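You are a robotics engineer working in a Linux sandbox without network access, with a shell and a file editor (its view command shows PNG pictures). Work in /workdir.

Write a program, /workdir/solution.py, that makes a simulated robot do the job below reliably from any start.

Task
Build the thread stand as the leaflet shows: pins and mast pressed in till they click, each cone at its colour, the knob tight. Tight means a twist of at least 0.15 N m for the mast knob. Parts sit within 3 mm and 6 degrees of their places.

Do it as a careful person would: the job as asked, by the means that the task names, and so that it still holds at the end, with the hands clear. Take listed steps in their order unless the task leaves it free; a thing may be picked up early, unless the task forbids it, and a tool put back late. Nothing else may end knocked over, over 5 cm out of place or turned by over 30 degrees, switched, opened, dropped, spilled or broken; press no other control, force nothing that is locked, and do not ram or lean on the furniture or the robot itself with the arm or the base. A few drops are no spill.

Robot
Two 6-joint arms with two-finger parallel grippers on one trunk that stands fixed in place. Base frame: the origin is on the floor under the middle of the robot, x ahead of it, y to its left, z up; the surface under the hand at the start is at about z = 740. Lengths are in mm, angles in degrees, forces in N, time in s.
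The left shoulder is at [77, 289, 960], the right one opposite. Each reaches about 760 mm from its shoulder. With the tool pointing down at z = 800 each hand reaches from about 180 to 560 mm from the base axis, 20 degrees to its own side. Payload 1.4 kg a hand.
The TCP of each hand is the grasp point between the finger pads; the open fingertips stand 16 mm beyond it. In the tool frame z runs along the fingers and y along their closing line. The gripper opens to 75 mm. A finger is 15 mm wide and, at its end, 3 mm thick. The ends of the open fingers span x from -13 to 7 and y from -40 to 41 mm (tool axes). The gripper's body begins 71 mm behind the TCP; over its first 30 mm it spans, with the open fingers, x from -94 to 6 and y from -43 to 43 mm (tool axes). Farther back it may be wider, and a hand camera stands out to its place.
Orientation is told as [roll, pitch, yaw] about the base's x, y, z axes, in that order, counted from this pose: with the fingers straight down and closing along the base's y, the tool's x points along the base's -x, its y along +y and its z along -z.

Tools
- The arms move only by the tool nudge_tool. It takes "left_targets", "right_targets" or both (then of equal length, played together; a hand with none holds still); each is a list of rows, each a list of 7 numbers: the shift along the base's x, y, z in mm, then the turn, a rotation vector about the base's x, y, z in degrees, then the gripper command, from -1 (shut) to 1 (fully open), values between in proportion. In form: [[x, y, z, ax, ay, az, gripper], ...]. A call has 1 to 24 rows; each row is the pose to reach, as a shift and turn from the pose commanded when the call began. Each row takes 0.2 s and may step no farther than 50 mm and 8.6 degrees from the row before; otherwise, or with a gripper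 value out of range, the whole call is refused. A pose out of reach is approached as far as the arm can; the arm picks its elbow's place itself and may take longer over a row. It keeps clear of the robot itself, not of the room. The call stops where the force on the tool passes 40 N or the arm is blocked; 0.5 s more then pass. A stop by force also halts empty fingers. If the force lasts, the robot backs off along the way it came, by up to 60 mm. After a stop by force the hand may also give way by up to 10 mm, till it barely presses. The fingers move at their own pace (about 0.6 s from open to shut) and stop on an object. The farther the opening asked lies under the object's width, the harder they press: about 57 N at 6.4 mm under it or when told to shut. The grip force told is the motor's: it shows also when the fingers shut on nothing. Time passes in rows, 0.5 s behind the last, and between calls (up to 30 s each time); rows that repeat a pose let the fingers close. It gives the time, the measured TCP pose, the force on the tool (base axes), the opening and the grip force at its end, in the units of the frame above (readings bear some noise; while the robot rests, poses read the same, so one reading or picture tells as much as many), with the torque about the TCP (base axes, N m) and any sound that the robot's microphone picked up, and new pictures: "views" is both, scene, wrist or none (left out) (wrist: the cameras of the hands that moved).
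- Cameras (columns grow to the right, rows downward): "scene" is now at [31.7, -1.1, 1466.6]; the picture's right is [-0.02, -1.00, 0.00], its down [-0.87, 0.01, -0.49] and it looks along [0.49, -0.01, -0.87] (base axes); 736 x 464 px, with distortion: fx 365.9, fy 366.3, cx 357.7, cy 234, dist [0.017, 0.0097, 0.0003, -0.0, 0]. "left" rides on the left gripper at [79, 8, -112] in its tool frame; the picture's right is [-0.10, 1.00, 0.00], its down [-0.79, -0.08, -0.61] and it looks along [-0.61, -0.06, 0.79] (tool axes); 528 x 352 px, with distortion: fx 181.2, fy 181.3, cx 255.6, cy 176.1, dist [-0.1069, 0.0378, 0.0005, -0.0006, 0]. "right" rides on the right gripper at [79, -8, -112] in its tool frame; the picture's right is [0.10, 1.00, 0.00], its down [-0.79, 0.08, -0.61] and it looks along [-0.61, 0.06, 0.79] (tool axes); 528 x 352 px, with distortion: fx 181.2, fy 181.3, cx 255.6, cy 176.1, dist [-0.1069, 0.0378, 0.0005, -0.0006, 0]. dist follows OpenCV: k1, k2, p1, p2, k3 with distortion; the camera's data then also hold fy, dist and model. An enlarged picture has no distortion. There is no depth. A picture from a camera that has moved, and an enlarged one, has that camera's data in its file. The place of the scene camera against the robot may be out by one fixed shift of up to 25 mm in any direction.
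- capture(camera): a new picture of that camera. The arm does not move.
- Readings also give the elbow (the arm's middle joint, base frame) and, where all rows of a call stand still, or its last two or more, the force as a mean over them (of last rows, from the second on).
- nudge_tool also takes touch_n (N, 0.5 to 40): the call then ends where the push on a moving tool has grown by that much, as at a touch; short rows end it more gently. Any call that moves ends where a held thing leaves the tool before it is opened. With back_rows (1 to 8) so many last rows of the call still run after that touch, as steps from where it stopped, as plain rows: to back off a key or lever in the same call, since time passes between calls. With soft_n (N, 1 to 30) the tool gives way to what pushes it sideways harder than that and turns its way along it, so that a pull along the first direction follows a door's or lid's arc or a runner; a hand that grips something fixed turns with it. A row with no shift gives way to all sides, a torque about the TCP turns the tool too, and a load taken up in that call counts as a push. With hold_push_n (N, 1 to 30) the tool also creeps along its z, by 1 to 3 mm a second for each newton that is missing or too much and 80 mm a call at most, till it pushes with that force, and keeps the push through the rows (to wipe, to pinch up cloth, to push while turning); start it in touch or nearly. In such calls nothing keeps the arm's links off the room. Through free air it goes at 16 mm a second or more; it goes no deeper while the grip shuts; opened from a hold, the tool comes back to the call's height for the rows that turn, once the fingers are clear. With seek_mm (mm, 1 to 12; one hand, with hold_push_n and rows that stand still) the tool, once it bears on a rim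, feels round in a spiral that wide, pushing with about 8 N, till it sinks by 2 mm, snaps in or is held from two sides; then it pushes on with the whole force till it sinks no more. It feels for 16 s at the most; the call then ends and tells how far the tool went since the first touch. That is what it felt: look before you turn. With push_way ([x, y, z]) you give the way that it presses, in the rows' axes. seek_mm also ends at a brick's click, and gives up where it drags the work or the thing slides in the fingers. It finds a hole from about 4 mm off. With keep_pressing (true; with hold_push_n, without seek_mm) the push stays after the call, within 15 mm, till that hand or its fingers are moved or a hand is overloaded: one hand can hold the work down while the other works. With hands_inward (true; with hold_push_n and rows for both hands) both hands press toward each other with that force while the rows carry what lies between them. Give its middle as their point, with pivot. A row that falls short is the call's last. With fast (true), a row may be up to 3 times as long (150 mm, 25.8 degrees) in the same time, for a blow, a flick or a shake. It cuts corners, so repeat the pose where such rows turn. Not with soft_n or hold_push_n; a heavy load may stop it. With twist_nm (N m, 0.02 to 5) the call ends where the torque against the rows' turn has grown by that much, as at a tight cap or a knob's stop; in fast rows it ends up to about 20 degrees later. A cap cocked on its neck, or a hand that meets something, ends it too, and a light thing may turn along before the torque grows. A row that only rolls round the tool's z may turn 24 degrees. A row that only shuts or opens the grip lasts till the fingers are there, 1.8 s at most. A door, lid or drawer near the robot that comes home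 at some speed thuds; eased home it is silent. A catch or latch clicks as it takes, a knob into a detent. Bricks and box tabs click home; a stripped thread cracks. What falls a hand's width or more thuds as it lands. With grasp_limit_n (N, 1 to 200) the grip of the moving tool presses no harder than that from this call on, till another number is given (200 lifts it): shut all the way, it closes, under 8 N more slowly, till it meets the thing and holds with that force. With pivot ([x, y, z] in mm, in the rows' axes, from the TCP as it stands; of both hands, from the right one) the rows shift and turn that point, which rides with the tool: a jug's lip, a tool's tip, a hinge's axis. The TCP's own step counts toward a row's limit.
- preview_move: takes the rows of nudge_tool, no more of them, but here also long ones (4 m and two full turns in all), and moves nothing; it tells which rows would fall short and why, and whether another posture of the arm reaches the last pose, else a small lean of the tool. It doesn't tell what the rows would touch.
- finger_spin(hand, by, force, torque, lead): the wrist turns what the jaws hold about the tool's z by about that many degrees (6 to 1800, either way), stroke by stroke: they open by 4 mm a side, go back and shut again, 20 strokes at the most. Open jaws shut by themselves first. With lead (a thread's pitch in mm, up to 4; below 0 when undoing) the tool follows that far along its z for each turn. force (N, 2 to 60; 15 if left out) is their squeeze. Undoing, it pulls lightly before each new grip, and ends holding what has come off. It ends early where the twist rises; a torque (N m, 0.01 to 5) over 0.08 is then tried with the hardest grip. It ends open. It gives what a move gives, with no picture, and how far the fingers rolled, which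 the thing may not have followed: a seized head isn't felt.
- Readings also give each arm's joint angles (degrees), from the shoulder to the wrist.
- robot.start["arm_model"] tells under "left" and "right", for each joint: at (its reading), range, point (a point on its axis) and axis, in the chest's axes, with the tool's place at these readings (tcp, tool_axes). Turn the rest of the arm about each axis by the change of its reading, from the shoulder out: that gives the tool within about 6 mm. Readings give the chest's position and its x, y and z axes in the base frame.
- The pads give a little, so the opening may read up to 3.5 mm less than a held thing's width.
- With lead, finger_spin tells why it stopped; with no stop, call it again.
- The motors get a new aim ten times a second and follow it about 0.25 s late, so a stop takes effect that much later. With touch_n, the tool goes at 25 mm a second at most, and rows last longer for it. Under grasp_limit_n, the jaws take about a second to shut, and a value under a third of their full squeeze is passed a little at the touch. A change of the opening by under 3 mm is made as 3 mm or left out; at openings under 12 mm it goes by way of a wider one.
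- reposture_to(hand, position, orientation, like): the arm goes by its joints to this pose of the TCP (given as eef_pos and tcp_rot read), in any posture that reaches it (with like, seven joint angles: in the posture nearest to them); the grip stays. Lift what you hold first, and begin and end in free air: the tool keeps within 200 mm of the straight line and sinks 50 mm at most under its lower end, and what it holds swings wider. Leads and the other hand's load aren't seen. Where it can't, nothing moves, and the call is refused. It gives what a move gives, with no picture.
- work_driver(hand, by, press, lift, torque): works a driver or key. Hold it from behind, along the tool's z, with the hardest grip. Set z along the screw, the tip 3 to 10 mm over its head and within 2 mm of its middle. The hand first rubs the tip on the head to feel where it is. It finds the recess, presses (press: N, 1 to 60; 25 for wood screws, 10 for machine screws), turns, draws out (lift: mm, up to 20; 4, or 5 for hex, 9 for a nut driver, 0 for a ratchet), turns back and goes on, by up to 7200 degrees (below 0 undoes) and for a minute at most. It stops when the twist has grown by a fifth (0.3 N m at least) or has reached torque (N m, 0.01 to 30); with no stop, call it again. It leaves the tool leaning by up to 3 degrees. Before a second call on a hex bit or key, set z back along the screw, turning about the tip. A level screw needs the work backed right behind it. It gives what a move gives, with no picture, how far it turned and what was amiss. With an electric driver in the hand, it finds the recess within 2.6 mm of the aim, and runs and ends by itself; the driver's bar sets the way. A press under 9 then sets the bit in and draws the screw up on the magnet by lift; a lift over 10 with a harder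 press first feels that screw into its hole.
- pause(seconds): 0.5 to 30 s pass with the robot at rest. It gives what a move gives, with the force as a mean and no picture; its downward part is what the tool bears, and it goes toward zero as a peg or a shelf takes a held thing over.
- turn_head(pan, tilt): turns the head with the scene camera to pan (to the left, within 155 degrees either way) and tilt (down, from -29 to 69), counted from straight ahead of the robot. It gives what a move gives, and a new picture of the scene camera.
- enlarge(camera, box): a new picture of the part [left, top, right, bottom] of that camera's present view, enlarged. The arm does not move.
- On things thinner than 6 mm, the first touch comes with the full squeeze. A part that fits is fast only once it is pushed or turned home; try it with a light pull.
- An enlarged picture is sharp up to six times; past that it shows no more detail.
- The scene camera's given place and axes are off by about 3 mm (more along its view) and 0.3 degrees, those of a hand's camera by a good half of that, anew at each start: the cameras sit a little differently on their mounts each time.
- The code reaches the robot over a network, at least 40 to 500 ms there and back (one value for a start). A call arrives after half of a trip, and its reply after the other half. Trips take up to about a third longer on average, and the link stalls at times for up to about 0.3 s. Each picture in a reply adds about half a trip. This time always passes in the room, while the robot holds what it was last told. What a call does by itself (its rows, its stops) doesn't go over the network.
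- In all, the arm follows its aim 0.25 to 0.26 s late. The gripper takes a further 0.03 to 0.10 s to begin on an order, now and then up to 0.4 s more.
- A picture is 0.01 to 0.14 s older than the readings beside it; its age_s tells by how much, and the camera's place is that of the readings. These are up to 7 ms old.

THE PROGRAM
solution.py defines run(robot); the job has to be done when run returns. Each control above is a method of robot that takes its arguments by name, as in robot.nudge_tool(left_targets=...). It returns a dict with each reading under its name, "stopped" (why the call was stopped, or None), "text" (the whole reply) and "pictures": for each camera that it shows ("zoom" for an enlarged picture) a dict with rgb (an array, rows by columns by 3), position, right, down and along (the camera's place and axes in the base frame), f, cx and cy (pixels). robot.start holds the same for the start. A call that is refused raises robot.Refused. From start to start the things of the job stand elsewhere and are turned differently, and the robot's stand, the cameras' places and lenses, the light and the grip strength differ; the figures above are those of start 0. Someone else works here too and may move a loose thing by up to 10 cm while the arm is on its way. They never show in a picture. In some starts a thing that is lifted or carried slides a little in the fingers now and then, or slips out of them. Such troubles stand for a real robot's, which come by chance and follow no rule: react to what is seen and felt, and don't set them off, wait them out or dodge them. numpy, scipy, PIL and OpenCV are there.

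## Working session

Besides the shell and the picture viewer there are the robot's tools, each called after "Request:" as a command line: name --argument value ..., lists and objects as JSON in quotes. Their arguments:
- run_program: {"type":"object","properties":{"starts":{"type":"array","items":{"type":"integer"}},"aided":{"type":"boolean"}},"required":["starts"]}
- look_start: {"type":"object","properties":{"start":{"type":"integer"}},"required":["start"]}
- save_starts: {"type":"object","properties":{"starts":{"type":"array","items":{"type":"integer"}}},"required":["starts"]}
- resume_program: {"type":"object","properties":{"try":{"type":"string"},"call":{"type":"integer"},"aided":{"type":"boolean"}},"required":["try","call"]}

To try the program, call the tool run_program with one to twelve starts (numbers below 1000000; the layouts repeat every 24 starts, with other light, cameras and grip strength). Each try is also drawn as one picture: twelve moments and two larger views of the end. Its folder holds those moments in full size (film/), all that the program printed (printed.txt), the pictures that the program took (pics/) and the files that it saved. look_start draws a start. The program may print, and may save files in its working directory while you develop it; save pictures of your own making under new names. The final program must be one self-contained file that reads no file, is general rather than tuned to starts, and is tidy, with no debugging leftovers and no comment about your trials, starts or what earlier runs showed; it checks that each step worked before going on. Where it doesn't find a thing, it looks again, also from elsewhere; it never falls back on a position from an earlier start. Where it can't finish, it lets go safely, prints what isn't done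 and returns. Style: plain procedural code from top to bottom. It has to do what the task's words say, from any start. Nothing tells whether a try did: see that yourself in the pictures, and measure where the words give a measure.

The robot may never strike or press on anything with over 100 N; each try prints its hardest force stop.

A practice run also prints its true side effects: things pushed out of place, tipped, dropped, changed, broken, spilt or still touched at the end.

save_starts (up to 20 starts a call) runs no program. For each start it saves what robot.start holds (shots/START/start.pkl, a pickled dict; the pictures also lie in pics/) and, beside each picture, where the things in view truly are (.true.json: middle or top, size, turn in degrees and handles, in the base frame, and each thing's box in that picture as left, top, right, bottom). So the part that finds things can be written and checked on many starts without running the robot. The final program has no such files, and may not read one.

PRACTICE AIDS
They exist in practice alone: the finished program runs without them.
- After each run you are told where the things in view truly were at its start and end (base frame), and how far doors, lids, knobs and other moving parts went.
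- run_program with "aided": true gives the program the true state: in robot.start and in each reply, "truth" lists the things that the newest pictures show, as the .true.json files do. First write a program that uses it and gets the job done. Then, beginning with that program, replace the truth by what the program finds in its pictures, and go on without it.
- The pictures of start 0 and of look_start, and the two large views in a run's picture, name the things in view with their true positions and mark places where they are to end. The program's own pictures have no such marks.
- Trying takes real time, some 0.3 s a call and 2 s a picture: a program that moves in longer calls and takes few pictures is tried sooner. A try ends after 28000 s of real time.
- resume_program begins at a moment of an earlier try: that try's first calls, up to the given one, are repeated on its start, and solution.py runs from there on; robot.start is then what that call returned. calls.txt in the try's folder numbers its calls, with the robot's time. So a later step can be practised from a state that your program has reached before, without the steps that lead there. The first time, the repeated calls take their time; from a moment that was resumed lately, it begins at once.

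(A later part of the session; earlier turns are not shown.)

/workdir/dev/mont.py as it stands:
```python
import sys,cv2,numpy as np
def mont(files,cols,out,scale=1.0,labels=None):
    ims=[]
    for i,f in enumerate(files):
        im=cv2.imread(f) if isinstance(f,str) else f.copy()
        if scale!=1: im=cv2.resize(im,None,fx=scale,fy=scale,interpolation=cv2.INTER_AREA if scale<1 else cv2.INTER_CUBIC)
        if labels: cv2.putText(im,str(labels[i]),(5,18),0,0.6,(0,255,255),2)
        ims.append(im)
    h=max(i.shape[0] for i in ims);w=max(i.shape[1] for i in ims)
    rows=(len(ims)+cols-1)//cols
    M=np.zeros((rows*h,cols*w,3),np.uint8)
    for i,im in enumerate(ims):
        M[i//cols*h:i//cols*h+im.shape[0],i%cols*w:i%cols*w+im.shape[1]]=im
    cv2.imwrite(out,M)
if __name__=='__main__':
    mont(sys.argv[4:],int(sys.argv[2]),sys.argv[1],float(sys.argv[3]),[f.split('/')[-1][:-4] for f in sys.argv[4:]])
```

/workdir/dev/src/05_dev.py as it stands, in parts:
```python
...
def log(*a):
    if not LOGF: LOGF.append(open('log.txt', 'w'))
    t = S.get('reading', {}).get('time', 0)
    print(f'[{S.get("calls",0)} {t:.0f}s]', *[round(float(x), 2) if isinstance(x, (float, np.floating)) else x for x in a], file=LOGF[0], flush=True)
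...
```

```bash
cd /workdir/dev; cat src/85_survey.py src/88_knob.py src/90_job.py; cat mock.py; cat build.sh lg.sh seg.sh
```

```text
# ---------------------------------------------------------------- keeping track of the parts

SURE = .68


def find(view, thing, first=False):
    """Searches a view for a thing; steel parts are likelier to stand than to lie."""
    kind = thing['kind']
    lift = PEDESTAL if kind in ('disc', 'bar') and not thing.get('handled') else 0.
    score = search(view, thing, (STANDING,), lift) if kind in STEEL else 0.
    if score < SURE and not (first and kind in STEEL):
        standing = thing['pose']
        lying = search(view, thing, RESTS[kind][kind in STEEL:], lift)
        thing['pose'], score = (thing['pose'], lying) if lying >= score else (standing, score)
    note('found', thing, view, score)  #DEV
    return score


def inspect(thing):
    """Checks a thing's pose in a close-up of the head camera, and makes it exact."""
    view = close_up('scene', hull_of(thing), 40)
    steady = thing['kind'] in STEEL and is_upright(thing)
    spread = (1, 1, 1, 1, 1, 1) if steady else resting_spread(thing, 2.)
    pose, share = fit_thing(thing, [view], spread, 3.5)
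    fitted = dict(thing, pose=pose)
    before, thing['pose'] = thing['pose'], pose
    score = (evidence(view, thing) or 0) + .4 * (share - .8) - .4 * (1 - ends_agree(view, fitted))
    note('say', 'inspect', tint_of(thing), score, share, difference(pose, before))  #DEV
    note('view', 'inspect', view, [thing])  #DEV
    if score < SURE:
        again = find(view, thing)
        if again < score + .1:
            thing['pose'] = pose
        score = max(score, again)
    thing.update(view=view, score=score, seen=None)
    if score < .5:
        thing['pose'] = None


def survey(kind):
    """Brings the poses of all loose things up to date, and those of one kind of part exactly."""
    for hand in HANDS:
        park(hand)
    view = close_up('scene', [on_base(x, y, -20)[0] for x in (-300, 230) for y in (-480, 480)], 0)
    balance(view)
    loose = [thing for thing in S['fixed'] + S['parts'] if thing['kind'] in RESTS and not thing.get('done')]
    for thing in loose:
        if thing['kind'] == kind and thing['pose'] is not None and thing['view'] is None:
            inspect(thing)
        if thing['pose'] is not None and thing['seen'] and (evidence(view, thing) or 0) < .7 * thing['seen'] - .05:
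            note('say', 'lost', tint_of(thing), thing['seen'], evidence(view, thing))  #DEV
            thing['pose'] = None
    for thing in loose:
        if thing['pose'] is None:
            score = find(enlarged('scene') if thing['kind'] == 'leaflet' else view, thing, thing['kind'] != kind)
            thing.update(score=score, view=None)
            if thing['kind'] == kind and thing['pose'] is not None:
                inspect(thing)
    for thing in loose:
        thing['seen'] = thing['pose'] and evidence(view, thing)
    note('view', 'survey', view, loose)  #DEV


def lookout(hand, spot):
    """A pose from which a hand's camera sees a spot well clear of the fingers."""
    eye, axes = S[hand]['mount']
    ray = unit(axes @ [0, -.5, 1])
    poses = []
    for tilt, height in itertools.product(range(-15, 41, 5), (990, 1030, 1070)):
        turned = leaning(heading(spot - shoulder(hand)), tilt)
        sight = turned @ ray
        poses.append((spot + sight * (height - spot[2]) / sight[2] - turned @ eye, turned))
    return within_reach(hand, max(poses, key=lambda pose: min(reach_margin(hand, pose), 25) + 30 * -(pose[1] @ ray)[2]))


def hunt(thing):
    """Looks for a thing with the hand cameras, first where the head camera saw something like it."""
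    spots = [on_base(x, y, MAT - DECK)[0] for y in (-130, -390, 130, 390) for x in (110, -50, -200)]
    if thing['pose'] is not None:
        spots.insert(0, middle_of(thing))
    for spot in spots:
        hand = min(HANDS, key=lambda side: length(spot - shoulder(side)))
        park(other(hand))
        travel(hand, lookout(hand, spot))
        locate(hand)
        if find(close_up(hand, spot, 110), thing) > .52:
            view = close_up(hand, hull_of(thing), 40)
            thing.update(score=find(view, thing), view=view, seen=None)
            note('view', 'hunt', view, [thing])  #DEV
            if thing['score'] > .6:
                thing['score'] = 1.
                return
    raise Trouble(f'a {thing["kind"]} is not to be found')


# ---------------------------------------------------------------- the knob

KNOB_SEAT, KNOB_THREAD, KNOB_WIDTH = 156.3, 5.5, 25.
TIGHT = .3  # N m, twice what is asked


def longest_stroke():
    """The hand that can best turn the seated knob, and the tool's poses along a clockwise stroke."""
    turns = np.array([about_z(yaw) for yaw in range(360, -360, -6)])
    seats = (np.tile(on_base(0, 0, KNOB_SEAT)[0], (len(turns), 1)), turns)
    best = (-np.inf, None, None)
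    for hand, tilt in itertools.product(HANDS, range(0, 46, 5)):
        axes = leaning(0, tilt)
        lowest = (np.vstack(finger_points(0)) @ axes[2]).min()
        depth = (11 - 4.5 + lowest + 2.5 * axes[2, 0]) / axes[2, 2]
        poses = compose(seats, (11 * UP - axes @ [-2.5, 0, depth], axes))
        free = np.minimum(reach_margin(hand, poses), reach_margin(hand, raised(poses, 30))) > 10
        if free.any():
            points, radii = arm_points(hand, (poses[0][free], poses[1][free]), np.full(free.sum(), 40.))
            free[free] = gaps(points, radii, S['fixed'], 20.) > 15
        first, last = max(np.flatnonzero(np.diff(np.r_[0, free, 0])).reshape(-1, 2), key=np.ptp, default=(0, 0))
        spare = max(0, last - first - 26) // 2
        first, last = first + spare, last - spare
        if 6 * (last - first) - tilt > best[0] and last - first > 4:
            best = (6 * (last - first) - tilt, hand, [(poses[0][k], poses[1][k]) for k in range(first, last)])
    if best[1] is None:
        raise Trouble('no hand can turn the knob')
    return best[1:]


def grip_knob(hand, stroke, force):
    """Goes back along a stroke to its start and shuts the fingers; returns whether the knob is between them."""
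    move(hand, *stroke[nearest_of(hand, stroke)::-1], shift=12.)
    locate(hand)
    settle(hand, stroke[0], 1.2)
    set_opening(hand, 0, grasp_limit_n=force)
    note('state', hand, 'shut', stroke[0])  #DEV
    return abs(opening(hand) - KNOB_WIDTH) < 5


def nearest_of(hand, stroke):
    return int(np.argmin([length(difference(tool(hand), pose)[3:]) for pose in stroke]))


def twist(hand):
    return S['reading'][hand + '_ft_torque'][2]


def tighten(hand, stroke, friction):
    """Turns the knob on in small steps till it is tight; the grip would slip before the thread suffers."""
    for pose in stroke[1:9] if grip_knob(hand, stroke, 30) else ():
        drive(hand, [joints_for(hand, pose)[0]])
        note('state', hand, f'tighten {friction}', pose)  #DEV
        if twist(hand) - friction > TIGHT:
            return True
    return False


def screw(height):
    """Screws the knob down from a height, stroke by stroke; returns whether it came tight.

    The poses of a stroke lie 6 degrees apart, and the thread's pitch is 1 mm.
    """
    hand, seated = longest_stroke()
    S[hand]['grip'] = grip_for(KNOB_WIDTH + 2 * SPARE)
    for end in (seated[-1], seated[0]):
        travel(hand, raised(end, height + 28))
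        locate(hand)
    frictions, tight = [], False
    for _ in range(int(60 * (height + 3) / (len(seated) - 1)) + 4):
        stroke = [raised(pose, max(height, 0) - k / 40) for k, pose in enumerate(seated)]
        if not grip_knob(hand, stroke, SQUEEZE['knob']):
            break
        stopped = move(hand, *stroke[1:], twist_nm=.25)
        height -= nearest_of(hand, stroke) / 60
        note('state', hand, f'stroke {height:.1f}', stroke[nearest_of(hand, stroke)])  #DEV
        if height > 1 and not stopped:
            frictions.append(twist(hand))
        elif height < -1 or stopped:
            set_opening(hand, KNOB_WIDTH + 2 * SPARE)
            tight = tighten(hand, stroke, max(np.median(frictions or [.1]), 0))
        if tight:
            break
        set_opening(hand, KNOB_WIDTH + 2 * SPARE)
    set_opening(hand, KNOB_WIDTH + 2 * SPARE, grasp_limit_n=200)
    move(hand, within_reach(hand, raised(tool(hand), 30)), shift=10.)
    park(hand)
    return tight


def knob_height(knob):
    """How far above its seat the head camera sees the knob; None if it is not on the mast."""
    view = close_up('scene', on_base(0, 0, KNOB_SEAT + 12)[0], 50)
    best = (.5, None)
    for height in (0, 2, 4, 6):
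        knob['pose'] = on_base(0, 0, KNOB_SEAT + height)
        knob['pose'], share = fit_thing(knob, [view], (.3, 1, 2, .3, .3, .1), 2.5)
        score = (evidence(view, knob) or 0) + .4 * (share - .8)
        note('say', 'knob height', knob['pose'][0] - on_base(0, 0, KNOB_SEAT)[0], score, share)  #DEV
        if score > best[0]:
            best = (score, knob['pose'][0][2] - DECK - KNOB_SEAT)
    knob['pose'] = None if best[1] is None else on_base(0, 0, KNOB_SEAT + best[1])
    return best[1]


# ---------------------------------------------------------------- the job

def is_at(thing, goal):
    if thing['pose'] is None or thing['score'] < .5 or not is_upright(thing):
        return False
    miss = thing['pose'][0] - goal[0]
    return length(miss[:2]) < 6 and abs(miss[2]) < 7 and (thing['kind'] not in STEEL or thing.get('fast', False))


def recover(step):
    """After something went wrong, puts back what the hand still holds and leaves it in free air."""
    hand, thing = step['hand'], step['thing']
    try:
        if S[hand]['holds'] is not None:
            check_hold(hand)
            put(dict(step, give=step['take'], place=step['from'], last=False))
            return
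    except Trouble:
        if holds_something(hand):
            lower(hand, within_reach(hand, raised(tool(hand), ground(tool(hand)[0]) + 20 - tool(hand)[0][2])))
            thing['pose'] = held_pose(hand)
    let_go(hand)


def let_go(hand):
    """Opens the fingers where they are and takes them up."""
    S[hand]['holds'] = None
    set_opening(hand, opening(hand) + 12, grasp_limit_n=200)
    move(hand, within_reach(hand, raised(tool(hand), 50)), shift=16.)


def choose(parts, goals):
    """The cheapest next move; goals that are listed first are preferred."""
    best, limit = None, np.inf
    for rank, (colour, goal) in enumerate(goals):
        for thing in sorted(parts, key=lambda part: not is_upright(part)):
            if thing.get('colour') == colour and (colour or rank == 0 or best is None):
                step = plan(thing, goal, limit - 1.5 * rank)
                if step is not None:
                    best, limit = step, step['cost'] + 1.5 * rank
    return best


def assemble(kind, goals):
    """Brings parts of a kind to their goals, each of which is a colour (or None) and a pose."""
    goals = list(goals)
    for _ in range(5 * len(goals) + 5):
        survey(kind)
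        parts = [part for part in S['parts'] if part['kind'] == kind and not part.get('done')]
        for thing, (colour, goal) in itertools.product(parts, goals):
            if thing.get('colour') == colour and is_at(thing, goal):
                thing['done'] = True
                goals = [entry for entry in goals if entry[1] is not goal]
                note('say', 'DONE', tint_of(thing), thing['pose'][0] - goal[0])  #DEV
        if not goals:
            return
        parts = [part for part in parts if not part.get('done')]
        step = choose([part for part in parts if part['pose'] is not None and part['score'] > SURE], goals)
        if step is None:
            hunt(min(parts, key=lambda part: part['score'] > SURE))
            continue
        thing = step['thing']
        note('plan', step)  #DEV
        try:
            take(step)
            put(step)
        except (Trouble, S['robot'].Refused) as trouble:
            note('say', 'TROUBLE', trouble)  #DEV
            recover(step)
        thing.update(view=None, seen=None, handled=True)
    raise Trouble(f'a {kind} is not in its place')


def begin(robot):
    S.clear()
    S.update(robot=robot, reading=robot.start, fixed=[], parts=[], grey={}, heard='')
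    S['robot'] = Spy(robot)  #DEV
    start_arms()
    S['fixed'].append(dict(kind='plate', pose=((shoulder('left') + shoulder('right')) / 2 - [58, 0, 217], EYE3)))
    for hand in HANDS:
        place, axes = tool(hand)
        move(hand, (np.r_[place[0] - 20, place[1], 1005], axes))
        park(hand)
    find_base()
    S['fixed'] += [dict(kind=kind) for kind in FIXTURES]
    S['parts'] = [dict(kind='cone', colour=colour) for colour in COLOURS]
    S['parts'] += [dict(kind=kind) for kind in ['knob', 'bar'] + ['disc'] * 4 + ['mast'] + ['pin'] * 4 + ['holder'] * 4]
    for thing in S['fixed'][-3:] + S['parts']:
        thing.update(pose=None, view=None, seen=None, score=0.)
    survey(None)
    for hand in HANDS:
        calibrate(hand)


def fasten_knob():
    knob = next(part for part in S['parts'] if part['kind'] == 'knob')
    height = None
    for _ in range(4):
        if height is None:
            knob['done'] = False
            assemble('knob', [(None, on_base(0, 0, KNOB_SEAT + KNOB_THREAD))])
            height = KNOB_THREAD
        tight = screw(height)
        height = knob_height(knob)
        if tight and height is not None and height < 2:
            return
    raise Trouble('the knob does not come tight')


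def check_stand():
    """Looks once more at the parts that show."""
    for part in S['parts']:
        if part['kind'] in ('cone', 'bar'):
            before = part['pose']
            inspect(part)
            if not is_at(part, before):
                raise Trouble(f'a {part["kind"]} is no longer in its place')


def run(robot):
    left = ['pins', 'felt discs', 'holders', 'cones', 'mast', 'guide bar', 'knob', 'last check']
    try:
        begin(robot)
        holes = [on_base(0, y) for y in PIN_HOLES]
        felt = height_of('disc')
        for kind, goals in (('pin', [(None, raised(hole, -SOCKET)) for hole in holes]),
                            ('disc', [(None, hole) for hole in holes[::-1]]),
                            ('holder', [(None, raised(hole, felt)) for hole in holes]),
                            ('cone', [(colour, raised(hole, felt)) for colour, hole in zip(S['labels'], holes)][::-1]),
                            ('mast', [(None, on_base(0, 0, -SOCKET))]),
                            ('bar', [(None, on_base(0, 0, KNOB_SEAT - height_of('bar')))])):
            assemble(kind, goals)
            left.pop(0)
        fasten_knob()
        left.pop(0)
        check_stand()
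        print('The thread stand is built.')
    except (Trouble, robot.Refused) as trouble:
        for hand in HANDS:
            if S[hand]['holds'] is not None:
                let_go(hand)
        print(f'Stopped: {trouble}. Not done: {", ".join(left)}.')
        note('say', 'STOPPED', trouble, left)  #DEV
"""perfect-kinematics mock: exercises planning and motion code without pictures"""
import p1, off
from p1 import *
G=off.__dict__
class Mock:
    Refused=Exception
    def __init__(s): s.cmd={h:reading(h) for h in HANDS}; s.r=dict(S['reading']); s.rows=0; s.calls=0; s.low=99
    def nudge_tool(s,views=None,**kw):
        h='left' if 'left_targets' in kw else 'right'; rows=np.array(kw[h+'_targets']); assert 1<=len(rows)<=24
        prev=s.cmd[h]
        for row in rows:
            p=displaced(s.cmd[h],row[:6]); d=difference(p,prev); assert length(d[:3])<=50 and length(d[3:])<=8.6,d; prev=p
            m=reach_margin(h,p)
            if m<-5 and m<s.low: s.low=m; print('    out of reach',h,p[0],m,joints_for(h,p))
        s.cmd[h]=p; R=p[1]@DOWN; s.rows+=len(rows); s.calls+=1
        s.r[h+'_eef_pos']=p[0]; s.r[h+'_tcp_rot']=np.degrees([np.arctan2(R[2,1],R[2,2]),-np.arcsin(R[2,0]),np.arctan2(R[1,0],R[0,0])])
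        w=37.5*(rows[-1][6]+1); s.r[h+'_gripper_width']=w if w>0 else S['w']-1
        s.r.update(stopped=None,text='heard: snap'); return dict(s.r)
def nt(what,*a):
    if what=='travel' and (a[3]<0 or V): print('    travel',*a)
    if what=='say' and a[0]=='TROUBLE': print('   ',*a)
    if what=='plan': S['w']=a[0]['width']; print('  ',tint_of(a[0]['thing']),desc(a[0]),end='\n' if V else '')
def sv(kind):
    for h in HANDS: park(h)
def hunt_(t): raise Trouble('hunt '+t['kind'])
G.update(find_mount=lambda *a:None,note=nt,locate=lambda h:dict(located=True),balance=lambda v:S['grey'].update(left=1,right=1),close_up=lambda *a:None,fit_thing=lambda t,*a:(t['pose'],1),evidence=lambda *a:1,survey=sv,hunt=hunt_,JOINT_PLAY=np.zeros(6))
V='v' in sys.argv
if __name__=='__main__':
  for n in [int(a) for a in sys.argv[1:] if a!='v']:
    world(n); S.update(grey={},heard=''); S['robot']=m=Mock(); print('==',n); t0=time.time()
    for t in S['parts']: t.update(score=1,view=None)
    for h in HANDS: park(h); calibrate(h)
    try:
        assemble('pin',[(None,on_base(0,y,-12)) for y in PIN_HOLES])
        assemble('disc',[(None,on_base(0,y,0)) for y in PIN_HOLES[::-1]])
        assemble('holder',[(None,on_base(0,y,4.8)) for y in PIN_HOLES])
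        assemble('cone',[(c,on_base(0,y,4.8)) for c,y in zip(S['labels'],PIN_HOLES)][::-1])
        assemble('mast',[(None,on_base(0,0,-12))]); assemble('bar',[(None,on_base(0,0,148.3))]); assemble('knob',[(None,on_base(0,0,161.8))])
    except Trouble as e: print('TROUBLE',e)
    print('\n  rows',m.rows,'calls',m.calls,'cpu',round(time.time()-t0))
#!/bin/bash
# build.sh main.py : dev build;  build.sh final : clean build
cd /workdir/dev
if [ "$1" = final ]; then cat src/[1-9]*.py | grep -v '#DEV' > ../solution.py
else cat src/10_head.py src/05_dev.py $(ls src/[2-9]*.py) "$@" > ../solution.py; fi
python3 -m py_compile ../solution.py; rm -rf ../__pycache__
#!/bin/bash
# lg.sh RUN : short story of a run
grep -E "PLAN|TROUBLE|DONE|STOPPED|lost|FAILED|SAYS.*(passed|left the|slip|thud|crack|blocked|heard: [^s])|knob height" /workdir/runs/$1/log.txt | sed -E 's/ margin [0-9-]+ J \[[^]]*\]//g; s/==== PLAN/P/; s/ grip \[[^]]*\]//; s/ cpu.*//; s/say //; s/  +/ /g; s/SAYS nudge_tool //' | cut -c1-${2:-170}
#!/bin/bash
# seg.sh RUN lo hi [width]
awk -v lo=$2 -v hi=$3 '{n=substr($1,2)+0} n>=lo && n<=hi' /workdir/runs/$1/log.txt | grep -v -E "^\S+ \S+ +(lead|travel)|None \| stops so far" | sed -E 's/ +/ /g; s/stops so far.*//; s/\[ /[/g; s/ \]/]/g; s/; the commanded pose[^|]*//; s/SAYS nudge_tool //; s/the force on the tool changed by as much as was asked/TOUCH/; s/ \((left|right) hand\)//; s/ T \[[^]]*\]//; s/ at \[[^]]*\]//; s/ (left|right) / /' | cut -c1-${4:-170}
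```

```bash
cd /workdir/dev; ls ../runs | tail -8; ./lg.sh 020_start7 130 | head -90
```

```text
018_start13
019_start13
020_start19
020_start20
020_start37
020_start4
020_start7
020_start8
[41 57s] P pin right 8.25 from [ 52. -258. -18.] up to [ 1. 122. -12.] last tilt 52 > tilt 52
[68 109s] locate right [-0. -0. -0.1 -0. 0. -0. ] 0.02 2 FAILED
[83 129s] DONE pin [0.7 0. 1. ]
[83 129s] P pin right 7.33 from [ 53. -213. -18.] up to [ 0. 52. -12.] last tilt 45 > tilt 45
[116 174s] DONE pin [-0.1 -0. -0.2]
[116 174s] P pin right 7.15 from [ 53. -303. -18.] up to [ -0. -52. -12.] last tilt 37 > tilt 38
[145 213s] DONE pin [ 0.1 -0.1 0.2]
[145 213s] P pin right 6.98 from [ 53. -348. -18.] up to [ -1. -122. -12.] last tilt 37 > tilt 38
[147 218s] locate right [ 0.8 0.2 0.5 0.2 -0.1 -0.1] 0.73 19 FAILED
[175 252s] DONE pin [ 0. -0.5 0.2]
[180 252s] P disc right 9.18 from [-193. 242. -10.] up to [ -1. -122. 0.] last tilt 35 > tilt 35
[207 294s] DONE disc [-0.9 0.4 -0. ]
[207 294s] P disc left 9.8 from [-108. 241. -10.] up to [ -0. -52. 0.] last tilt 45 > tilt 45
[231 332s] DONE disc [-0.6 -1. 0. ]
[231 332s] P disc left 9.42 from [-107. 326. -10.] up to [ 0. 52. 0.] last tilt 40 > tilt 40
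[259 371s] DONE disc [ 0.2 -0.1 0. ]
[259 371s] P disc left 8.13 from [-192. 327. -10.] up to [ 1. 122. 0.] last tilt 30 > tilt 30
[287 409s] DONE disc [ 0.4 -0.1 0. ]
[292 409s] P holder left 8.65 from [-125. 36. -18.] up to [ 1. 122. 5.] last tilt 30 > tilt 30
[320 451s] DONE holder [-0.9 -0.2 -0. ]
[320 451s] P holder left 9.03 from [-232. -141. -18.] up to [ 0. 52. 5.] last tilt 38 > tilt 38
[347 494s] DONE holder [-0.7 0. -0. ]
[347 494s] P holder right 9.59 from [-265. -209. -29.] up to [ -0. -52. 5.] last tilt 38 > tilt 38
[385 544s] DONE holder [-1.4 0.2 -0. ]
[385 544s] P holder right 22.33 from [ -26. -397. -16.] LYING to [-202. 205. -4.] VIA tilt 37 > tilt 37
[387 550s] locate right [ 0.7 0.9 -0.4 0.1 -0.2 -0.1] 1.0 21 FAILED
[423 603s] P holder left 11.07 from [-200. 200. -4.] LYING to [ -1. -122. 5.] last tilt 38 > tilt 60
[426 608s] TROUBLE the holder is not where it was
[437 625s] P holder left 11.07 from [-201. 200. -4.] LYING to [ -1. -122. 5.] last tilt 38 > tilt 60
[440 630s] TROUBLE the holder is not where it was
[451 648s] P holder left 11.07 from [-200. 200. -4.] LYING to [ -1. -122. 5.] last tilt 38 > tilt 60
[454 652s] TROUBLE the holder is not where it was
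[465 670s] P holder left 11.07 from [-201. 199. -4.] LYING to [ -1. -122. 5.] last tilt 38 > tilt 60
[494 715s] DONE holder [ 0.3 -0.5 0. ]
[499 715s] P red left 8.35 from [-31. 260. -18.] up to [ -0. -52. 5.] last tilt 53 > tilt 52
[525 756s] DONE red [0.1 0.7 0. ]
[525 756s] P green left 7.64 from [ 87. 346. -18.] up to [ 0. 52. 5.] last tilt 38 > tilt 38
[566 814s] DONE green [ 1.1 -0.4 0. ]
[566 814s] P yellow left 7.22 from [-11. 347. -18.] up to [ 1. 122. 5.] last tilt 38 > tilt 38
[593 853s] DONE yellow [1.6 0.4 0. ]
[593 853s] P blue left 15.71 from [ 79. 243. -18.] up to [ -1. -122. 5.] last tilt 60 > tilt 60
[604 874s] locate left [-0.2 0. -0.2 0. 0.1 0. ] 0.0 0 FAILED
[607 876s] locate left [-0.1 -0. -0.1 -0. 0. 0. ] 0.0 0 FAILED
[619 896s] DONE blue [-1.4 0.7 -0. ]
[621 896s] P mast right 8.03 from [-192. -309. -18.] up to [ 0. 0. -12.] last tilt 45 > tilt 45
[653 938s] stopped in row 3 (right hand): the force on the tool passed its limit at 41 N (the readings are from after the stop); t
[678 970s] DONE mast [-0.1 -0.3 -0. ]
[680 970s] P bar right 24.14 from [-170. 11. -10.] up to [ 0. 0. 148.] last tilt 31 > tilt 31
[706 1006s] DONE bar [-0.4 -0.2 -0. ]
[708 1006s] P knob right 10.57 from [-135. -243. -18.] up to [ 0. 0. 162.] last tilt 45 > tilt 45
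[737 1044s] DONE knob [ 0.4 -0.2 -0. ]
[1029 1532s] knob height [0. 0.9 0.9] 0.93 0.64
[1029 1532s] knob height [-0. 0.9 0.9] 0.93 0.64
[1029 1532s] knob height [-0. 0.9 1. ] 0.93 0.63
[1029 1532s] knob height [-0. 0.5 4.8] 0.17 0.25
[1039 1548s] stopped in row 11 (right hand): the held thing left the tool; the commanded pose is now the measured one | stops so f
[1050 1570s] knob height [0.1 0.9 0.9] 0.93 0.63
[1050 1570s] knob height [0. 0.9 1. ] 0.93 0.63
[1050 1570s] knob height [-0. 0.9 1. ] 0.93 0.63
[1050 1570s] knob height [ 0. -0.1 7.3] 0.1 0.24
[1055 1570s] STOPPED a bar is no longer in its place ['last check']
```

```bash
cd /workdir/dev; ./lg.sh 020_start20 130 | head -70; cat off.py g1.py g2.py; nproc; free -g
```

```text
[41 57s] P pin right 7.06 from [ 56. -213. -18.] up to [ -1. 122. -12.] last tilt 30 > tilt 30
[52 75s] locate right [ 0.9 -0. -1.8 -0.3 0. 0. ] 0.3 39 FAILED
[55 77s] locate right [-1.3 -0.2 -1.4 -0.1 0.2 0. ] 0.16 22 FAILED
[70 99s] DONE pin [ 0.5 -0. 0.5]
[70 99s] P pin right 6.92 from [ 56. -302. -17.] up to [ -0. 52. -12.] last tilt 30 > tilt 30
[112 172s] DONE pin [0.4 0.1 0.3]
[112 172s] P pin right 6.63 from [ 57. -258. -18.] up to [ 0. -52. -12.] last tilt 22 > tilt 23
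[158 285s] TROUBLE the pin does not go into its place
[174 317s] P pin right 6.64 from [ 57. -258. -18.] up to [ 0. -52. -12.] last tilt 22 > tilt 23
[207 368s] DONE pin [0.3 0.2 0.2]
[207 368s] P pin right 6.64 from [ 58. -348. -18.] up to [ 1. -122. -12.] last tilt 30 > tilt 30
[238 410s] DONE pin [0.6 0. 0.7]
[243 410s] P disc right 8.58 from [-111. 240. -10.] up to [ 1. -122. 0.] last tilt 30 > tilt 30
[282 460s] P disc right 8.74 from [-196. 239. -10.] up to [ 1. -122. 0.] last tilt 25 > tilt 25
[285 470s] locate right [ 0. 0.1 0.1 0. -0. -0.1] 0.62 13 FAILED
[307 498s] DONE disc [1.1 0.8 0. ]
[307 498s] P disc left 9.72 from [-112. 325. -10.] up to [ 0. -52. 0.] last tilt 40 > tilt 40
[309 502s] locate left [ 0.9 -1.1 -1.1 -0.1 -0.1 0. ] 0.33 23 FAILED
[333 536s] DONE disc [ 1.7 -0.1 0. ]
[333 536s] P disc left 9.35 from [-197. 324. -10.] up to [-0. 52. 0.] last tilt 25 > tilt 25
[335 540s] locate left [ 0.2 -0.4 -0.6 -0.1 -0. 0. ] 0.43 19 FAILED
[357 571s] DONE disc [ 1.2 -0.4 0. ]
[394 609s] locate left [-0.4 -1.1 0. -0. 0.1 -0.1] 0.24 26 FAILED
[397 611s] locate left [-0.7 -1.1 -0. -0. 0. -0.1] 0.13 25 FAILED
[398 611s] STOPPED a disc is not to be found ['felt discs', 'holders', 'cones', 'mast', 'guide bar', 'knob', 'last check']
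"""offline harness: from off import *"""
import sys,glob,pickle,os
sys.path.insert(0,'/workdir/dev')
from mont import mont
for f in ['/workdir/dev/src/10_head.py','/workdir/dev/src/05_dev.py']+sorted(glob.glob('/workdir/dev/src/[2-9]*.py')):
    exec(compile(open(f).read(),f,'exec'))
def log(*a): print(*a)
class Fake:
    def __init__(s,start): s.start=start
def load_start(n):
    st=pickle.load(open(f'/workdir/shots/{n%24}/start.pkl','rb'))
    S.clear(); S.update(robot=Fake(st),reading=st,fixed=[],parts=[],head_error=np.zeros(6)); start_arms(); return st
def survey(n):
    load_start(n); d=pickle.load(open(f'/workdir/runs/006_start{n}/survey.pkl','rb'))
    b=[t for t in d['truth'] if t['name']=='thread guide bar'][0]['centre']; S['true_base']=(np.array([b[0]+170,b[1]-10,769.]),EYE3)
    S['head']=d['scene']; vs=[view_of(p,'scene') for p in d['tiles']+d['close']]
    whole=view_of(d['scene'],'scene')
    S['base']=spot_base(whole); fit_base([whole],(10,10,3,15,.1,.1),(7,5,4,3,2,2))
    for v in vs: v['pose']=displaced(camera_pose(v),S['head_error'])
    S['labels']=('yellow','green','red','blue')
    sh=fit_base(vs[:8],(5,5,1,8,.25,.25),(8,6,4,3,2,1.5),S['labels'])
    for v in vs+[whole]: v['pose']=displaced(camera_pose(v),S['head_error'])
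    S['marks']=placed(base_edges(S['labels']),S['base'])
    S['fixed']=[dict(kind='mat',pose=on_base(-70,0,TABLE-DECK)),dict(kind='cleats',pose=on_base(-9.5,0,MAT-DECK)),dict(kind='base',pose=on_base(-9.5,0,MAT-DECK))]
    return d,vs,whole
def from_truth(p): return compose(compose(S['base'],inverse(S['true_base'])),(np.array(p,float),EYE3))
def draw(view,*sets,box=None,k=1):
    im=np.ascontiguousarray(view['rgb'][:,:,::-1]); o=np.zeros(2)
    if box is not None:
        px=project(view,box); o=np.maximum(px.min(0)-12,0).astype(int); e=(px.max(0)+12).astype(int); im=im[o[1]:e[1],o[0]:e[0]]
        k=min(520/im.shape[0],600/im.shape[1])
    im=cv2.resize(im,None,fx=k,fy=k,interpolation=cv2.INTER_CUBIC)
    for i,e in enumerate(sets):
        for p in project(view,e[:,:3]): cv2.circle(im,tuple(np.round(np.clip((p-o+.5)*k-.5,-999,9999)).astype(int)),1,[(255,0,255),(0,255,0),(0,0,255)][i%3],-1)
    return im
def revive(v):
    v=dict(v); v['image']=cv2.GaussianBlur(v['rgb'].astype(np.float32)/255,(0,0),.6); return v
def over(n):
    load_start(n); d=pickle.load(open(f'/workdir/runs/011_start{n}/over.pkl','rb')); S.update(d['S']); S['grey']={}
    d['whole']=revive(d['whole']); d['over']=revive(d['over']); d['close']=[(t,revive(v)) for t,v in d['close']]; balance(d['over']); return d
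from off import *
ims=[]
for f in sys.argv[1:]:
    v,t=restore('/workdir/runs/'+f+'.pkl')
    im=np.ascontiguousarray(v['rgb'][:,:,::-1]); im=np.clip((im/255.)**.7*255,0,255).astype(np.uint8)
    sets=[S['marks']]+[placed(outline(p,v['pose'][0],2),p['pose']) for p in S['parts'] if p.get('done') and p is not t]
    for e in sets:
        for p in project(v,e[in_view(v,e[:,:3]),:3]): cv2.circle(im,tuple(np.round(p).astype(int)),1,(0,0,255),-1)
    for p in project(v,placed(outline(t,v['pose'][0],2),t['pose'])[:,:3]): cv2.circle(im,tuple(np.round(p).astype(int)),1,(0,255,0),-1)
    print(f,'eye',v['pose'][0]-t['pose'][0],'thing',(t['pose'][0]-S['base'][0])@S['base'][1],t['pose'][1][:,2]*57,'f',v['f'])
    ims.append(im)
while len(ims)%3: ims.append(0*ims[0])
cv2.imwrite('a.png',np.vstack([np.hstack(ims[k:k+3]) for k in range(0,len(ims),3)]))
from off import *
import json
from PIL import Image
def pictures(run):
    out=[]
    for f in sorted(glob.glob(f'/workdir/runs/{run}/pics/*.json')):
        if 'true' in f: continue
        d=json.load(open(f)); out.append((f,d))
    return out
def full_view(P,v):
    best=[(f,d) for f,d in P if 'position' in d and np.abs(np.array(d['position'])-v['position']).max()<.25 and d.get('f',d.get('fx',0))<200]
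    if not best: return None
    f,d=best[0]; rgb=np.array(Image.open(f[:-5]+'.png').convert('RGB'))
    w=view_of(dict(d,rgb=rgb),v['camera']); w['pose']=v['pose']; return w
if __name__=='__main__':
    run=sys.argv[1]; P=pictures(run); print(len(P),P[50])
    for f in sorted(glob.glob(f'/workdir/runs/{run}/*_held.pkl')):
        v,t=restore(f)
        if t['kind']!='disc': continue
        w=full_view(P,v)
        if w is None: print('none'); continue
        o=[]
        for y in PIN_HOLES:
            p=dict(kind='pin',pose=on_base(0,y,-12))
            if not in_view(w,hull_of(p)).all(): continue
            S['parts']=[x for x in S['parts'] if x['kind']!='pin']
            pose,share=fit_thing(p,[w],(.01,.01,.01,2,2,.1),2.,frame=(on_base(0,y,-4)[0],S['base'][1]))
            o.append(f"{y:.0f}: top {((point_of(dict(p,pose=pose),82)-on_base(0,y,70)[0])@S['base'][1])[:2]} {share:.2f} az {heading(p['pose'][0]-w['pose'][0]):.0f}")
        print(f[-13:-9],v['camera'],' | '.join(o))
2
               total        used        free      shared  buff/cache   available
Mem:               3           0           3           0           0           3
Swap:              0           0           0
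```

```bash
cd /workdir/runs; python3 - <<'E'
import re,glob,collections
import numpy as np
for tag in ('held','take'):
    D=collections.defaultdict(list)
    for f in glob.glob('020_*/log.txt'):
        for l in open(f):
            m=re.match(r'\[(\d+) \S+ '+tag+r' (\w+) \[(.*?)\] ([\d.]+)',l)
            if m: D[m[2] if m[2] not in('red','green','blue','yellow') else 'cone'].append(float(m[4]))
    for k,v in D.items(): print(tag,k,len(v),np.percentile(v,[0,5,15,50,90]).round(2))
E
cd ../dev; ./seg.sh 020_start7 680 712 190; grep -n "PLAN bar" ../runs/020_start{37,4}/log.txt | cut -c1-260
```

```text
held pin 68 [0.79 0.84 0.88 0.92 1.  ]
held disc 52 [0.3  0.36 0.67 0.78 0.87]
held holder 76 [0.23 0.3  0.6  0.94 0.99]
held cone 38 [0.56 0.57 0.59 0.68 0.82]
held mast 16 [0.77 0.86 0.9  0.94 0.99]
held bar 7 [0.78 0.8  0.84 0.95 0.99]
held knob 10 [0.59 0.59 0.6  0.64 0.72]
take pin 26 [0.82 0.89 0.91 0.94 0.96]
take disc 24 [0.5  0.53 0.58 0.79 0.85]
take holder 33 [0.35 0.39 0.52 0.94 0.98]
take cone 21 [0.61 0.62 0.68 0.69 0.74]
take mast 4 [0.88 0.88 0.88 0.9  0.91]
take bar 3 [0.9  0.9  0.91 0.92 0.98]
take knob 4 [0.58 0.58 0.59 0.61 0.63]
[680 970s] say inspect bar 0.97 0.99 [0.7 0.2 -0. 0. -0. 0.]
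[680 970s] ==== PLAN bar 24.14 from [-170. 11. -10.] up to [0. 0. 148.] last grip [-5.1 -62.9 15.4] tilt 31 margin 122 J [34. 30. 125. -5. 86. -60.] > tilt 31 margin 34 J [22. 44. 58. 49. 80
[683 979s] locate [1. 0.1 0.4 -0.2 -0.1 -0.1] 0.99 134 
[684 979s] take bar [0.1 0.4 0.5 0.2 0. 0.1] 0.9 0
[685 980s] settle 1 [0.8 0.1 0.] -1.31 [0.1 -0.8 0.5]
[686 980s] stopped in row 6: TOUCH| 
[687 984s] settle 1 [-0.4 0.6 0.] 0.12 [0.1 -0.1 0.1]
[688 985s] shut miss [-0.8 -0.5 1.6 -0.3 -0. 0.3] F [1.8, 0.9, 0.2] w 18.6 g 28.6
[692 991s] locate [-0.4 0.9 -0. -0. 0.1 -0.] 1.0 179 
[693 991s] held bar [-2.1 -0.8 -0.3 -0.3 -0. 0.6] 1.0 w 18.6
[695 993s] locate [-0.5 0.7 -0.4 -0.1 0.1 0.] 1.0 182 
[696 993s] held bar [-0.2 -0.5 0.4 -0.2 -0.1 0.1] 0.99 w 18.6
[697 994s] settle 1 [-0.5 0.1 0.] -1.4 [0.1 -0.7 -0.]
[698 996s] say dip [-0.2 0.1 4.9] [-2.4, -0.7, -0.6]
[699 997s] lowered miss [2.1 1.2 1.1 -0.2 1.3 0.2] F [3.4, 2.1, 0.6] w 18.6 g 29.2
[706 1006s] say inspect bar 1.07 0.99 [-0.4 -0.2 -0. -0.1 -0. 1.3]
[706 1006s] say DONE bar [-0.4 -0.2 -0.]
[708 1006s] say inspect knob 0.93 0.62 [0.5 0.2 -0. 0. -0. 0.]
[708 1006s] ==== PLAN knob 10.57 from [-135. -243. -18.] up to [0. 0. 162.] last grip [-7.6 -2. 21.5] tilt 45 margin 70 J [-2. 27. 138. -29. 78. -12.] > tilt 45 margin 42 J [25. 42. 63. 31. 
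[710 1011s] locate [-0.1 0.8 0. 0.3 -0.2 -0.1] 0.82 143 
[711 1011s] take knob [0.8 0.3 0.1 0.3 -0.2 0.] 0.64 0
../runs/020_start37/log.txt:733:[762 1200s] ==== PLAN bar left 9.84 from [-170.   11.  -10.] up to [  0.   0. 148.] last grip [ 0.  36.1 13.5] tilt 20 margin 74 J [ 41.  17. 137.  10.  76. -47.] > tilt 20 margin 67 J [ 27.  31.  75.  64.  73. -62.] cpu 46
../runs/020_start4/log.txt:456:[593 815s] ==== PLAN bar right 13.62 from [-170.   11.  -10.] up to [  0.   0. 148.] last grip [  0.  -40.    9.2] tilt 50 margin 113 J [ 24.  32. 127.  -5.  46. -58.] > tilt 50 margin 27 J [ 15.  49.  53.  60.  43. -70.] cpu 41
```

```bash
cd /workdir/dev; ./seg.sh 020_start7 737 1030 150 | grep -v -E "locate|settle" | head -70; ls ../runs/020_start7/pics | grep png | tail -60 | tr '\n' ' '
```

```text
[737 1044s] say inspect knob 0.89 0.55 [0.4 -0.2 -0. 0. -0. 0.]
[737 1044s] say DONE knob [0.4 -0.2 -0.]
[746 1060s] shut miss [0.9 1.5 2. 0.6 -0.1 0.2] F [1.8, 0.3, -0.1] w 24.2 g 16.5
[747 1063s] stroke 5.3 miss [0.5 1.4 1.8 -0.4 -0.9 0.8] F [-2.1, -3.2, 0.1] w 24.2 g 16.7
[754 1073s] shut miss [0.2 -0.4 -0.3 0.7 0.4 0.1] F [-3.4, -0.3, -0.2] w 24.4 g 18.8
[755 1076s] stroke 5.2 miss [-0.9 1. -0.2 0.1 -0.2 1.2] F [-2.4, -2.3, 0.3] w 24.2 g 19.2
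[760 1083s] shut miss [0.4 0.2 -0.8 0.5 0.1 0.5] F [-3.9, -0.9, 0.4] w 24.2 g 17.4
[761 1086s] stroke 5.0 miss [-0.9 1.1 -0. 0.3 -0.2 1.3] F [1.9, 1.7, 0.7] w 24.2 g 18.0
[765 1092s] shut miss [0.1 0.1 -0.8 0.1 -0.1 0.6] F [-4.2, -0.2, 0.5] w 24.2 g 17.0
[766 1095s] stroke 4.8 miss [-1.7 1.7 -0. 0.2 0.1 1.2] F [-1.2, -1.7, -0.1] w 23.9 g 17.0
[770 1101s] shut miss [-0.2 0.6 0.6 0.2 0.1 0.8] F [2.6, 0.2, 5.3] w 23.7 g 18.8
[771 1104s] stroke 4.7 miss [-0.6 0.4 1. 0.3 -0.3 1.3] F [-3.4, -1.8, -0.9] w 23.7 g 18.2
[775 1111s] shut miss [-0.1 0.1 -0.6 -0.1 0.4 0.7] F [-1.6, -0.7, 0.8] w 23.7 g 18.2
[776 1114s] stroke 4.5 miss [-1.4 0.9 -0.3 0.2 -0.1 1.4] F [-3.3, -2.2, -1.2] w 23.7 g 18.0
[780 1120s] shut miss [0.2 0.4 -2.2 0. 0.3 0.9] F [1.0, 1.5, 2.5] w 23.7 g 18.1
[781 1122s] stroke 4.3 miss [-0.5 -0.3 -1.9 0.4 -0.2 1.2] F [-3.3, -2.3, 0.4] w 23.7 g 18.6
[788 1132s] shut miss [-0.5 0.7 -1.1 0.5 -0.3 1.2] F [-2.9, -0.5, -1.5] w 23.7 g 19.2
[789 1136s] stroke 4.2 miss [-1.6 2.1 -1.2 -0.6 0.1 1.5] F [-4.3, -2.9, 0.4] w 23.7 g 19.1
[795 1144s] shut miss [1.2 0.3 -0.1 0.4 0.1 0.8] F [-5.7, -2.1, -0.1] w 23.7 g 18.9
[796 1147s] stroke 4.0 miss [0.7 -0.6 0.3 0.1 0.2 0.8] F [-3.2, -1.7, -1.1] w 23.7 g 18.8
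[802 1156s] shut miss [0.3 0.2 -1.1 -0.5 0.5 0.1] F [-4.0, -2.4, -0.2] w 23.7 g 19.2
[803 1159s] stroke 3.8 miss [-0.8 0.6 -0.8 0.2 0.1 0.9] F [-2.4, -1.8, -0.8] w 23.7 g 19.4
[810 1169s] shut miss [-0.2 -1.4 -1.8 -0.2 0.6 0.2] F [3.9, 1.4, 2.5] w 23.7 g 18.6
[811 1172s] stroke 3.7 miss [-1.6 0.7 -2.1 0.4 0.2 1.2] F [-3.7, -1.2, -0.2] w 23.7 g 19.0
[816 1179s] shut miss [1.1 0.4 0.8 0.1 -0.1 -0.] F [-3.7, -1.7, 0.0] w 23.7 g 18.9
[817 1182s] stroke 3.5 miss [0.3 0.2 0.4 0. -0.4 1.1] F [-4.3, -2.2, 1.8] w 23.7 g 18.6
[822 1190s] shut miss [0.1 0.3 1.2 0.2 0.2 0.8] F [-3.8, -1.7, 0.2] w 23.5 g 18.7
[823 1192s] stroke 3.3 miss [-1. 0.4 1. 0.2 -0.3 0.7] F [-2.2, -2.5, 1.9] w 23.5 g 18.8
[831 1204s] shut miss [-0.4 0. -1.7 0.7 -0.7 1.1] F [5.3, 2.0, 1.2] w 23.9 g 17.9
[832 1207s] stroke 3.2 miss [-2.2 2.4 -0.2 -1.3 0.5 1.5] F [-2.9, -2.7, -1.8] w 23.9 g 17.6
[840 1218s] shut miss [0.2 0.2 -0.3 0.5 0.4 0.6] F [-4.2, -2.4, -0.3] w 23.7 g 18.2
[841 1221s] stroke 3.0 miss [-0.2 -1.3 -0.8 0.4 -0.2 0.6] F [-4.4, -1.3, 1.1] w 23.7 g 18.7
[850 1234s] shut miss [0.1 -0.2 -0.5 0.1 -0.5 1.] F [-3.5, -0.4, 0.8] w 23.7 g 19.0
[851 1237s] stroke 2.8 miss [-1.1 0.8 -0.1 -0.3 0.3 1.2] F [-4.1, -2.2, 0.0] w 23.7 g 18.5
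[864 1254s] shut miss [0.7 1.3 0.9 -0.1 -1. 1.4] F [-5.5, -1.1, 0.1] w 23.7 g 17.6
[865 1257s] stroke 2.7 miss [0.4 0.4 0.9 -0.8 -0.3 1.2] F [-5.1, -2.5, 2.1] w 23.7 g 17.6
[870 1265s] shut miss [0.4 0. 0. -0.1 -0.4 0.7] F [1.2, 1.0, 0.4] w 23.7 g 18.5
[871 1268s] stroke 2.5 miss [-0.3 -0. -0.5 -0.1 -0.2 1.3] F [-4.5, -2.0, 1.8] w 23.7 g 18.6
[882 1283s] shut miss [-1.3 -1.8 -1.8 0.1 -0.1 0.4] F [-3.3, -0.9, -0.7] w 23.7 g 18.4
[883 1286s] stroke 2.3 miss [-2.9 1.6 -1.6 -0.6 0.7 1.3] F [-4.0, -2.6, 0.2] w 23.7 g 18.3
[888 1293s] shut miss [0.2 0.3 0.7 0.1 -0.5 0.2] F [-1.1, 0.6, 0.0] w 23.9 g 19.1
[889 1296s] stroke 2.2 miss [-1.1 1.1 0.3 0.1 -0.2 1.2] F [-3.5, -1.7, 0.5] w 23.7 g 18.3
[893 1302s] shut miss [-0.6 0.3 -0.1 0.1 -0.2 0.5] F [0.6, -0.1, 1.9] w 23.7 g 18.6
[894 1305s] stroke 2.0 miss [-0.6 0. 0.4 -0.1 -0. 0.9] F [-4.7, -3.0, 1.4] w 23.7 g 18.6
[898 1312s] shut miss [-0.5 0.5 -0.3 -0.1 0. 0.7] F [2.4, 0.3, 3.0] w 23.7 g 18.1
[899 1314s] stroke 1.8 miss [-1. 0.5 0.4 0. 0.1 1.] F [-4.0, -1.4, 0.2] w 23.7 g 18.6
[903 1321s] shut miss [-0.3 0.3 -0.3 -0.2 -0. 0.4] F [-4.4, -1.6, 1.2] w 23.7 g 18.6
[904 1324s] stroke 1.7 miss [-0.8 -0.3 0.5 -0.3 0.2 1.3] F [-1.4, -0.5, 1.0] w 23.7 g 18.5
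[908 1330s] shut miss [0.2 0.1 -0.4 -0. 0.2 0.6] F [1.1, 0.1, 2.5] w 23.7 g 19.3
[909 1333s] stroke 1.5 miss [-0.3 -0.3 -0.1 0.3 -0.3 1.1] F [-4.1, -1.5, 0.9] w 23.7 g 19.2
[919 1347s] shut miss [-0.5 1.1 0.4 0.3 -0.6 0.5] F [4.5, 0.7, 0.1] w 23.7 g 18.1
[920 1350s] stroke 1.3 miss [-1. 1.6 0.3 -0.2 0. 0.8] F [-3.4, -1.6, 0.4] w 23.7 g 18.4
[925 1357s] shut miss [-0.5 -0.6 -1.2 -0.1 0.2 -0.1] F [-3.3, -0.3, 0.3] w 23.7 g 18.5
[926 1360s] stroke 1.2 miss [-2. 1.4 -0.6 -0.1 0.1 1.2] F [-4.8, -3.0, 0.5] w 23.7 g 18.5
[932 1369s] shut miss [1.6 1. 1.8 0.5 -0.3 0.8] F [2.9, 1.3, 4.7] w 23.7 g 18.2
[933 1372s] stroke 1.0 miss [0. 1.7 2.5 -0.3 -0.5 1.1] F [-4.5, -2.4, 0.4] w 23.7 g 18.2
[941 1383s] shut miss [0.4 0.8 -0.5 0.1 0.3 0.4] F [-1.3, 0.2, -0.1] w 23.7 g 18.5
[942 1386s] stroke 0.8 miss [-1.2 1.3 0. 0.2 -0.1 1.4] F [-3.5, -2.3, -0.2] w 23.7 g 19.0
[946 1392s] shut miss [-0.2 1.2 -0.1 0.4 -0. 0.9] F [-0.7, -0.8, 2.4] w 23.7 g 19.0
[947 1395s] stroke 0.7 miss [-0.2 -0.2 -0.2 0.1 -0.4 1.3] F [-4.2, -2.2, 3.0] w 23.7 g 18.0
[958 1410s] shut miss [-2.1 0.1 -0.5 0.3 -0.5 0.6] F [-4.3, 0.1, 0.2] w 23.9 g 17.5
[959 1413s] stroke 0.5 miss [-2.5 2.3 -0. -1.1 0.8 1.4] F [-5.0, -3.3, 0.5] w 23.9 g 17.0
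[964 1421s] shut miss [-0.2 0.9 0.1 -0.2 -0.1 0.4] F [-0.5, -0.8, 0.8] w 23.9 g 17.9
[965 1424s] stroke 0.3 miss [-0.3 -0.2 0.5 0.1 0. 0.7] F [-3.8, -1.2, -0.6] w 23.9 g 17.9
[971 1433s] shut miss [-0.8 0.2 -0.1 0. 0.1 0.4] F [3.0, 0.9, 3.1] w 23.7 g 18.6
[972 1436s] stroke 0.2 miss [-1.3 -0.2 -0.9 0.2 -0.3 0.9] F [-4.4, -2.8, 2.4] w 23.7 g 17.8
[983 1451s] shut miss [-1.4 0.9 0.8 0.4 -0.9 0.6] F [3.8, 1.6, -0.5] w 23.9 g 18.3
[984 1454s] stroke -0.0 miss [-2.9 2. 0.9 -1.3 0.3 1.5] F [-3.5, -2.8, 0.6] w 23.9 g 18.2
[990 1463s] shut miss [0.8 0.9 -1.3 0.3 -0.1 0.7] F [-4.5, -0.5, -0.1] w 24.2 g 17.8
[991 1466s] stroke -0.2 miss [0.3 0. -0.7 0.1 -0.3 0.7] F [-4.9, -2.5, 0.9] w 24.2 g 18.3
685_zoom.png 687_zoom.png 688_zoom.png 708_zoom.png 709_zoom.png 724_zoom.png 729_zoom.png 730_zoom.png 731_zoom.png 732_zoom.png 735_zoom.png 736_zoom.png 744_zoom.png 745_zoom.png 747_zoom.png 748_zoom.png 753_zoom.png 758_zoom.png 759_zoom.png 760_zoom.png 761_zoom.png 763_zoom.png 764_zoom.png 774_zoom.png 775_zoom.png 777_zoom.png 778_zoom.png 784_zoom.png 789_zoom.png 790_zoom.png 794_zoom.png 796_zoom.png 798_zoom.png 804_zoom.png 812_zoom.png 818_zoom.png 823_zoom.png 829_zoom.png 834_zoom.png 839_zoom.png 847_zoom.png 854_zoom.png 861_zoom.png 870_zoom.png 876_zoom.png 882_zoom.png 891_zoom.png 900_zoom.png 911_zoom.png 925_zoom.png 931_zoom.png 943_zoom.png 950_zoom.png 955_zoom.png 960_zoom.png 965_zoom.png 970_zoom.png 981_zoom.png 988_zoom.png 995_zoom.png 
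```

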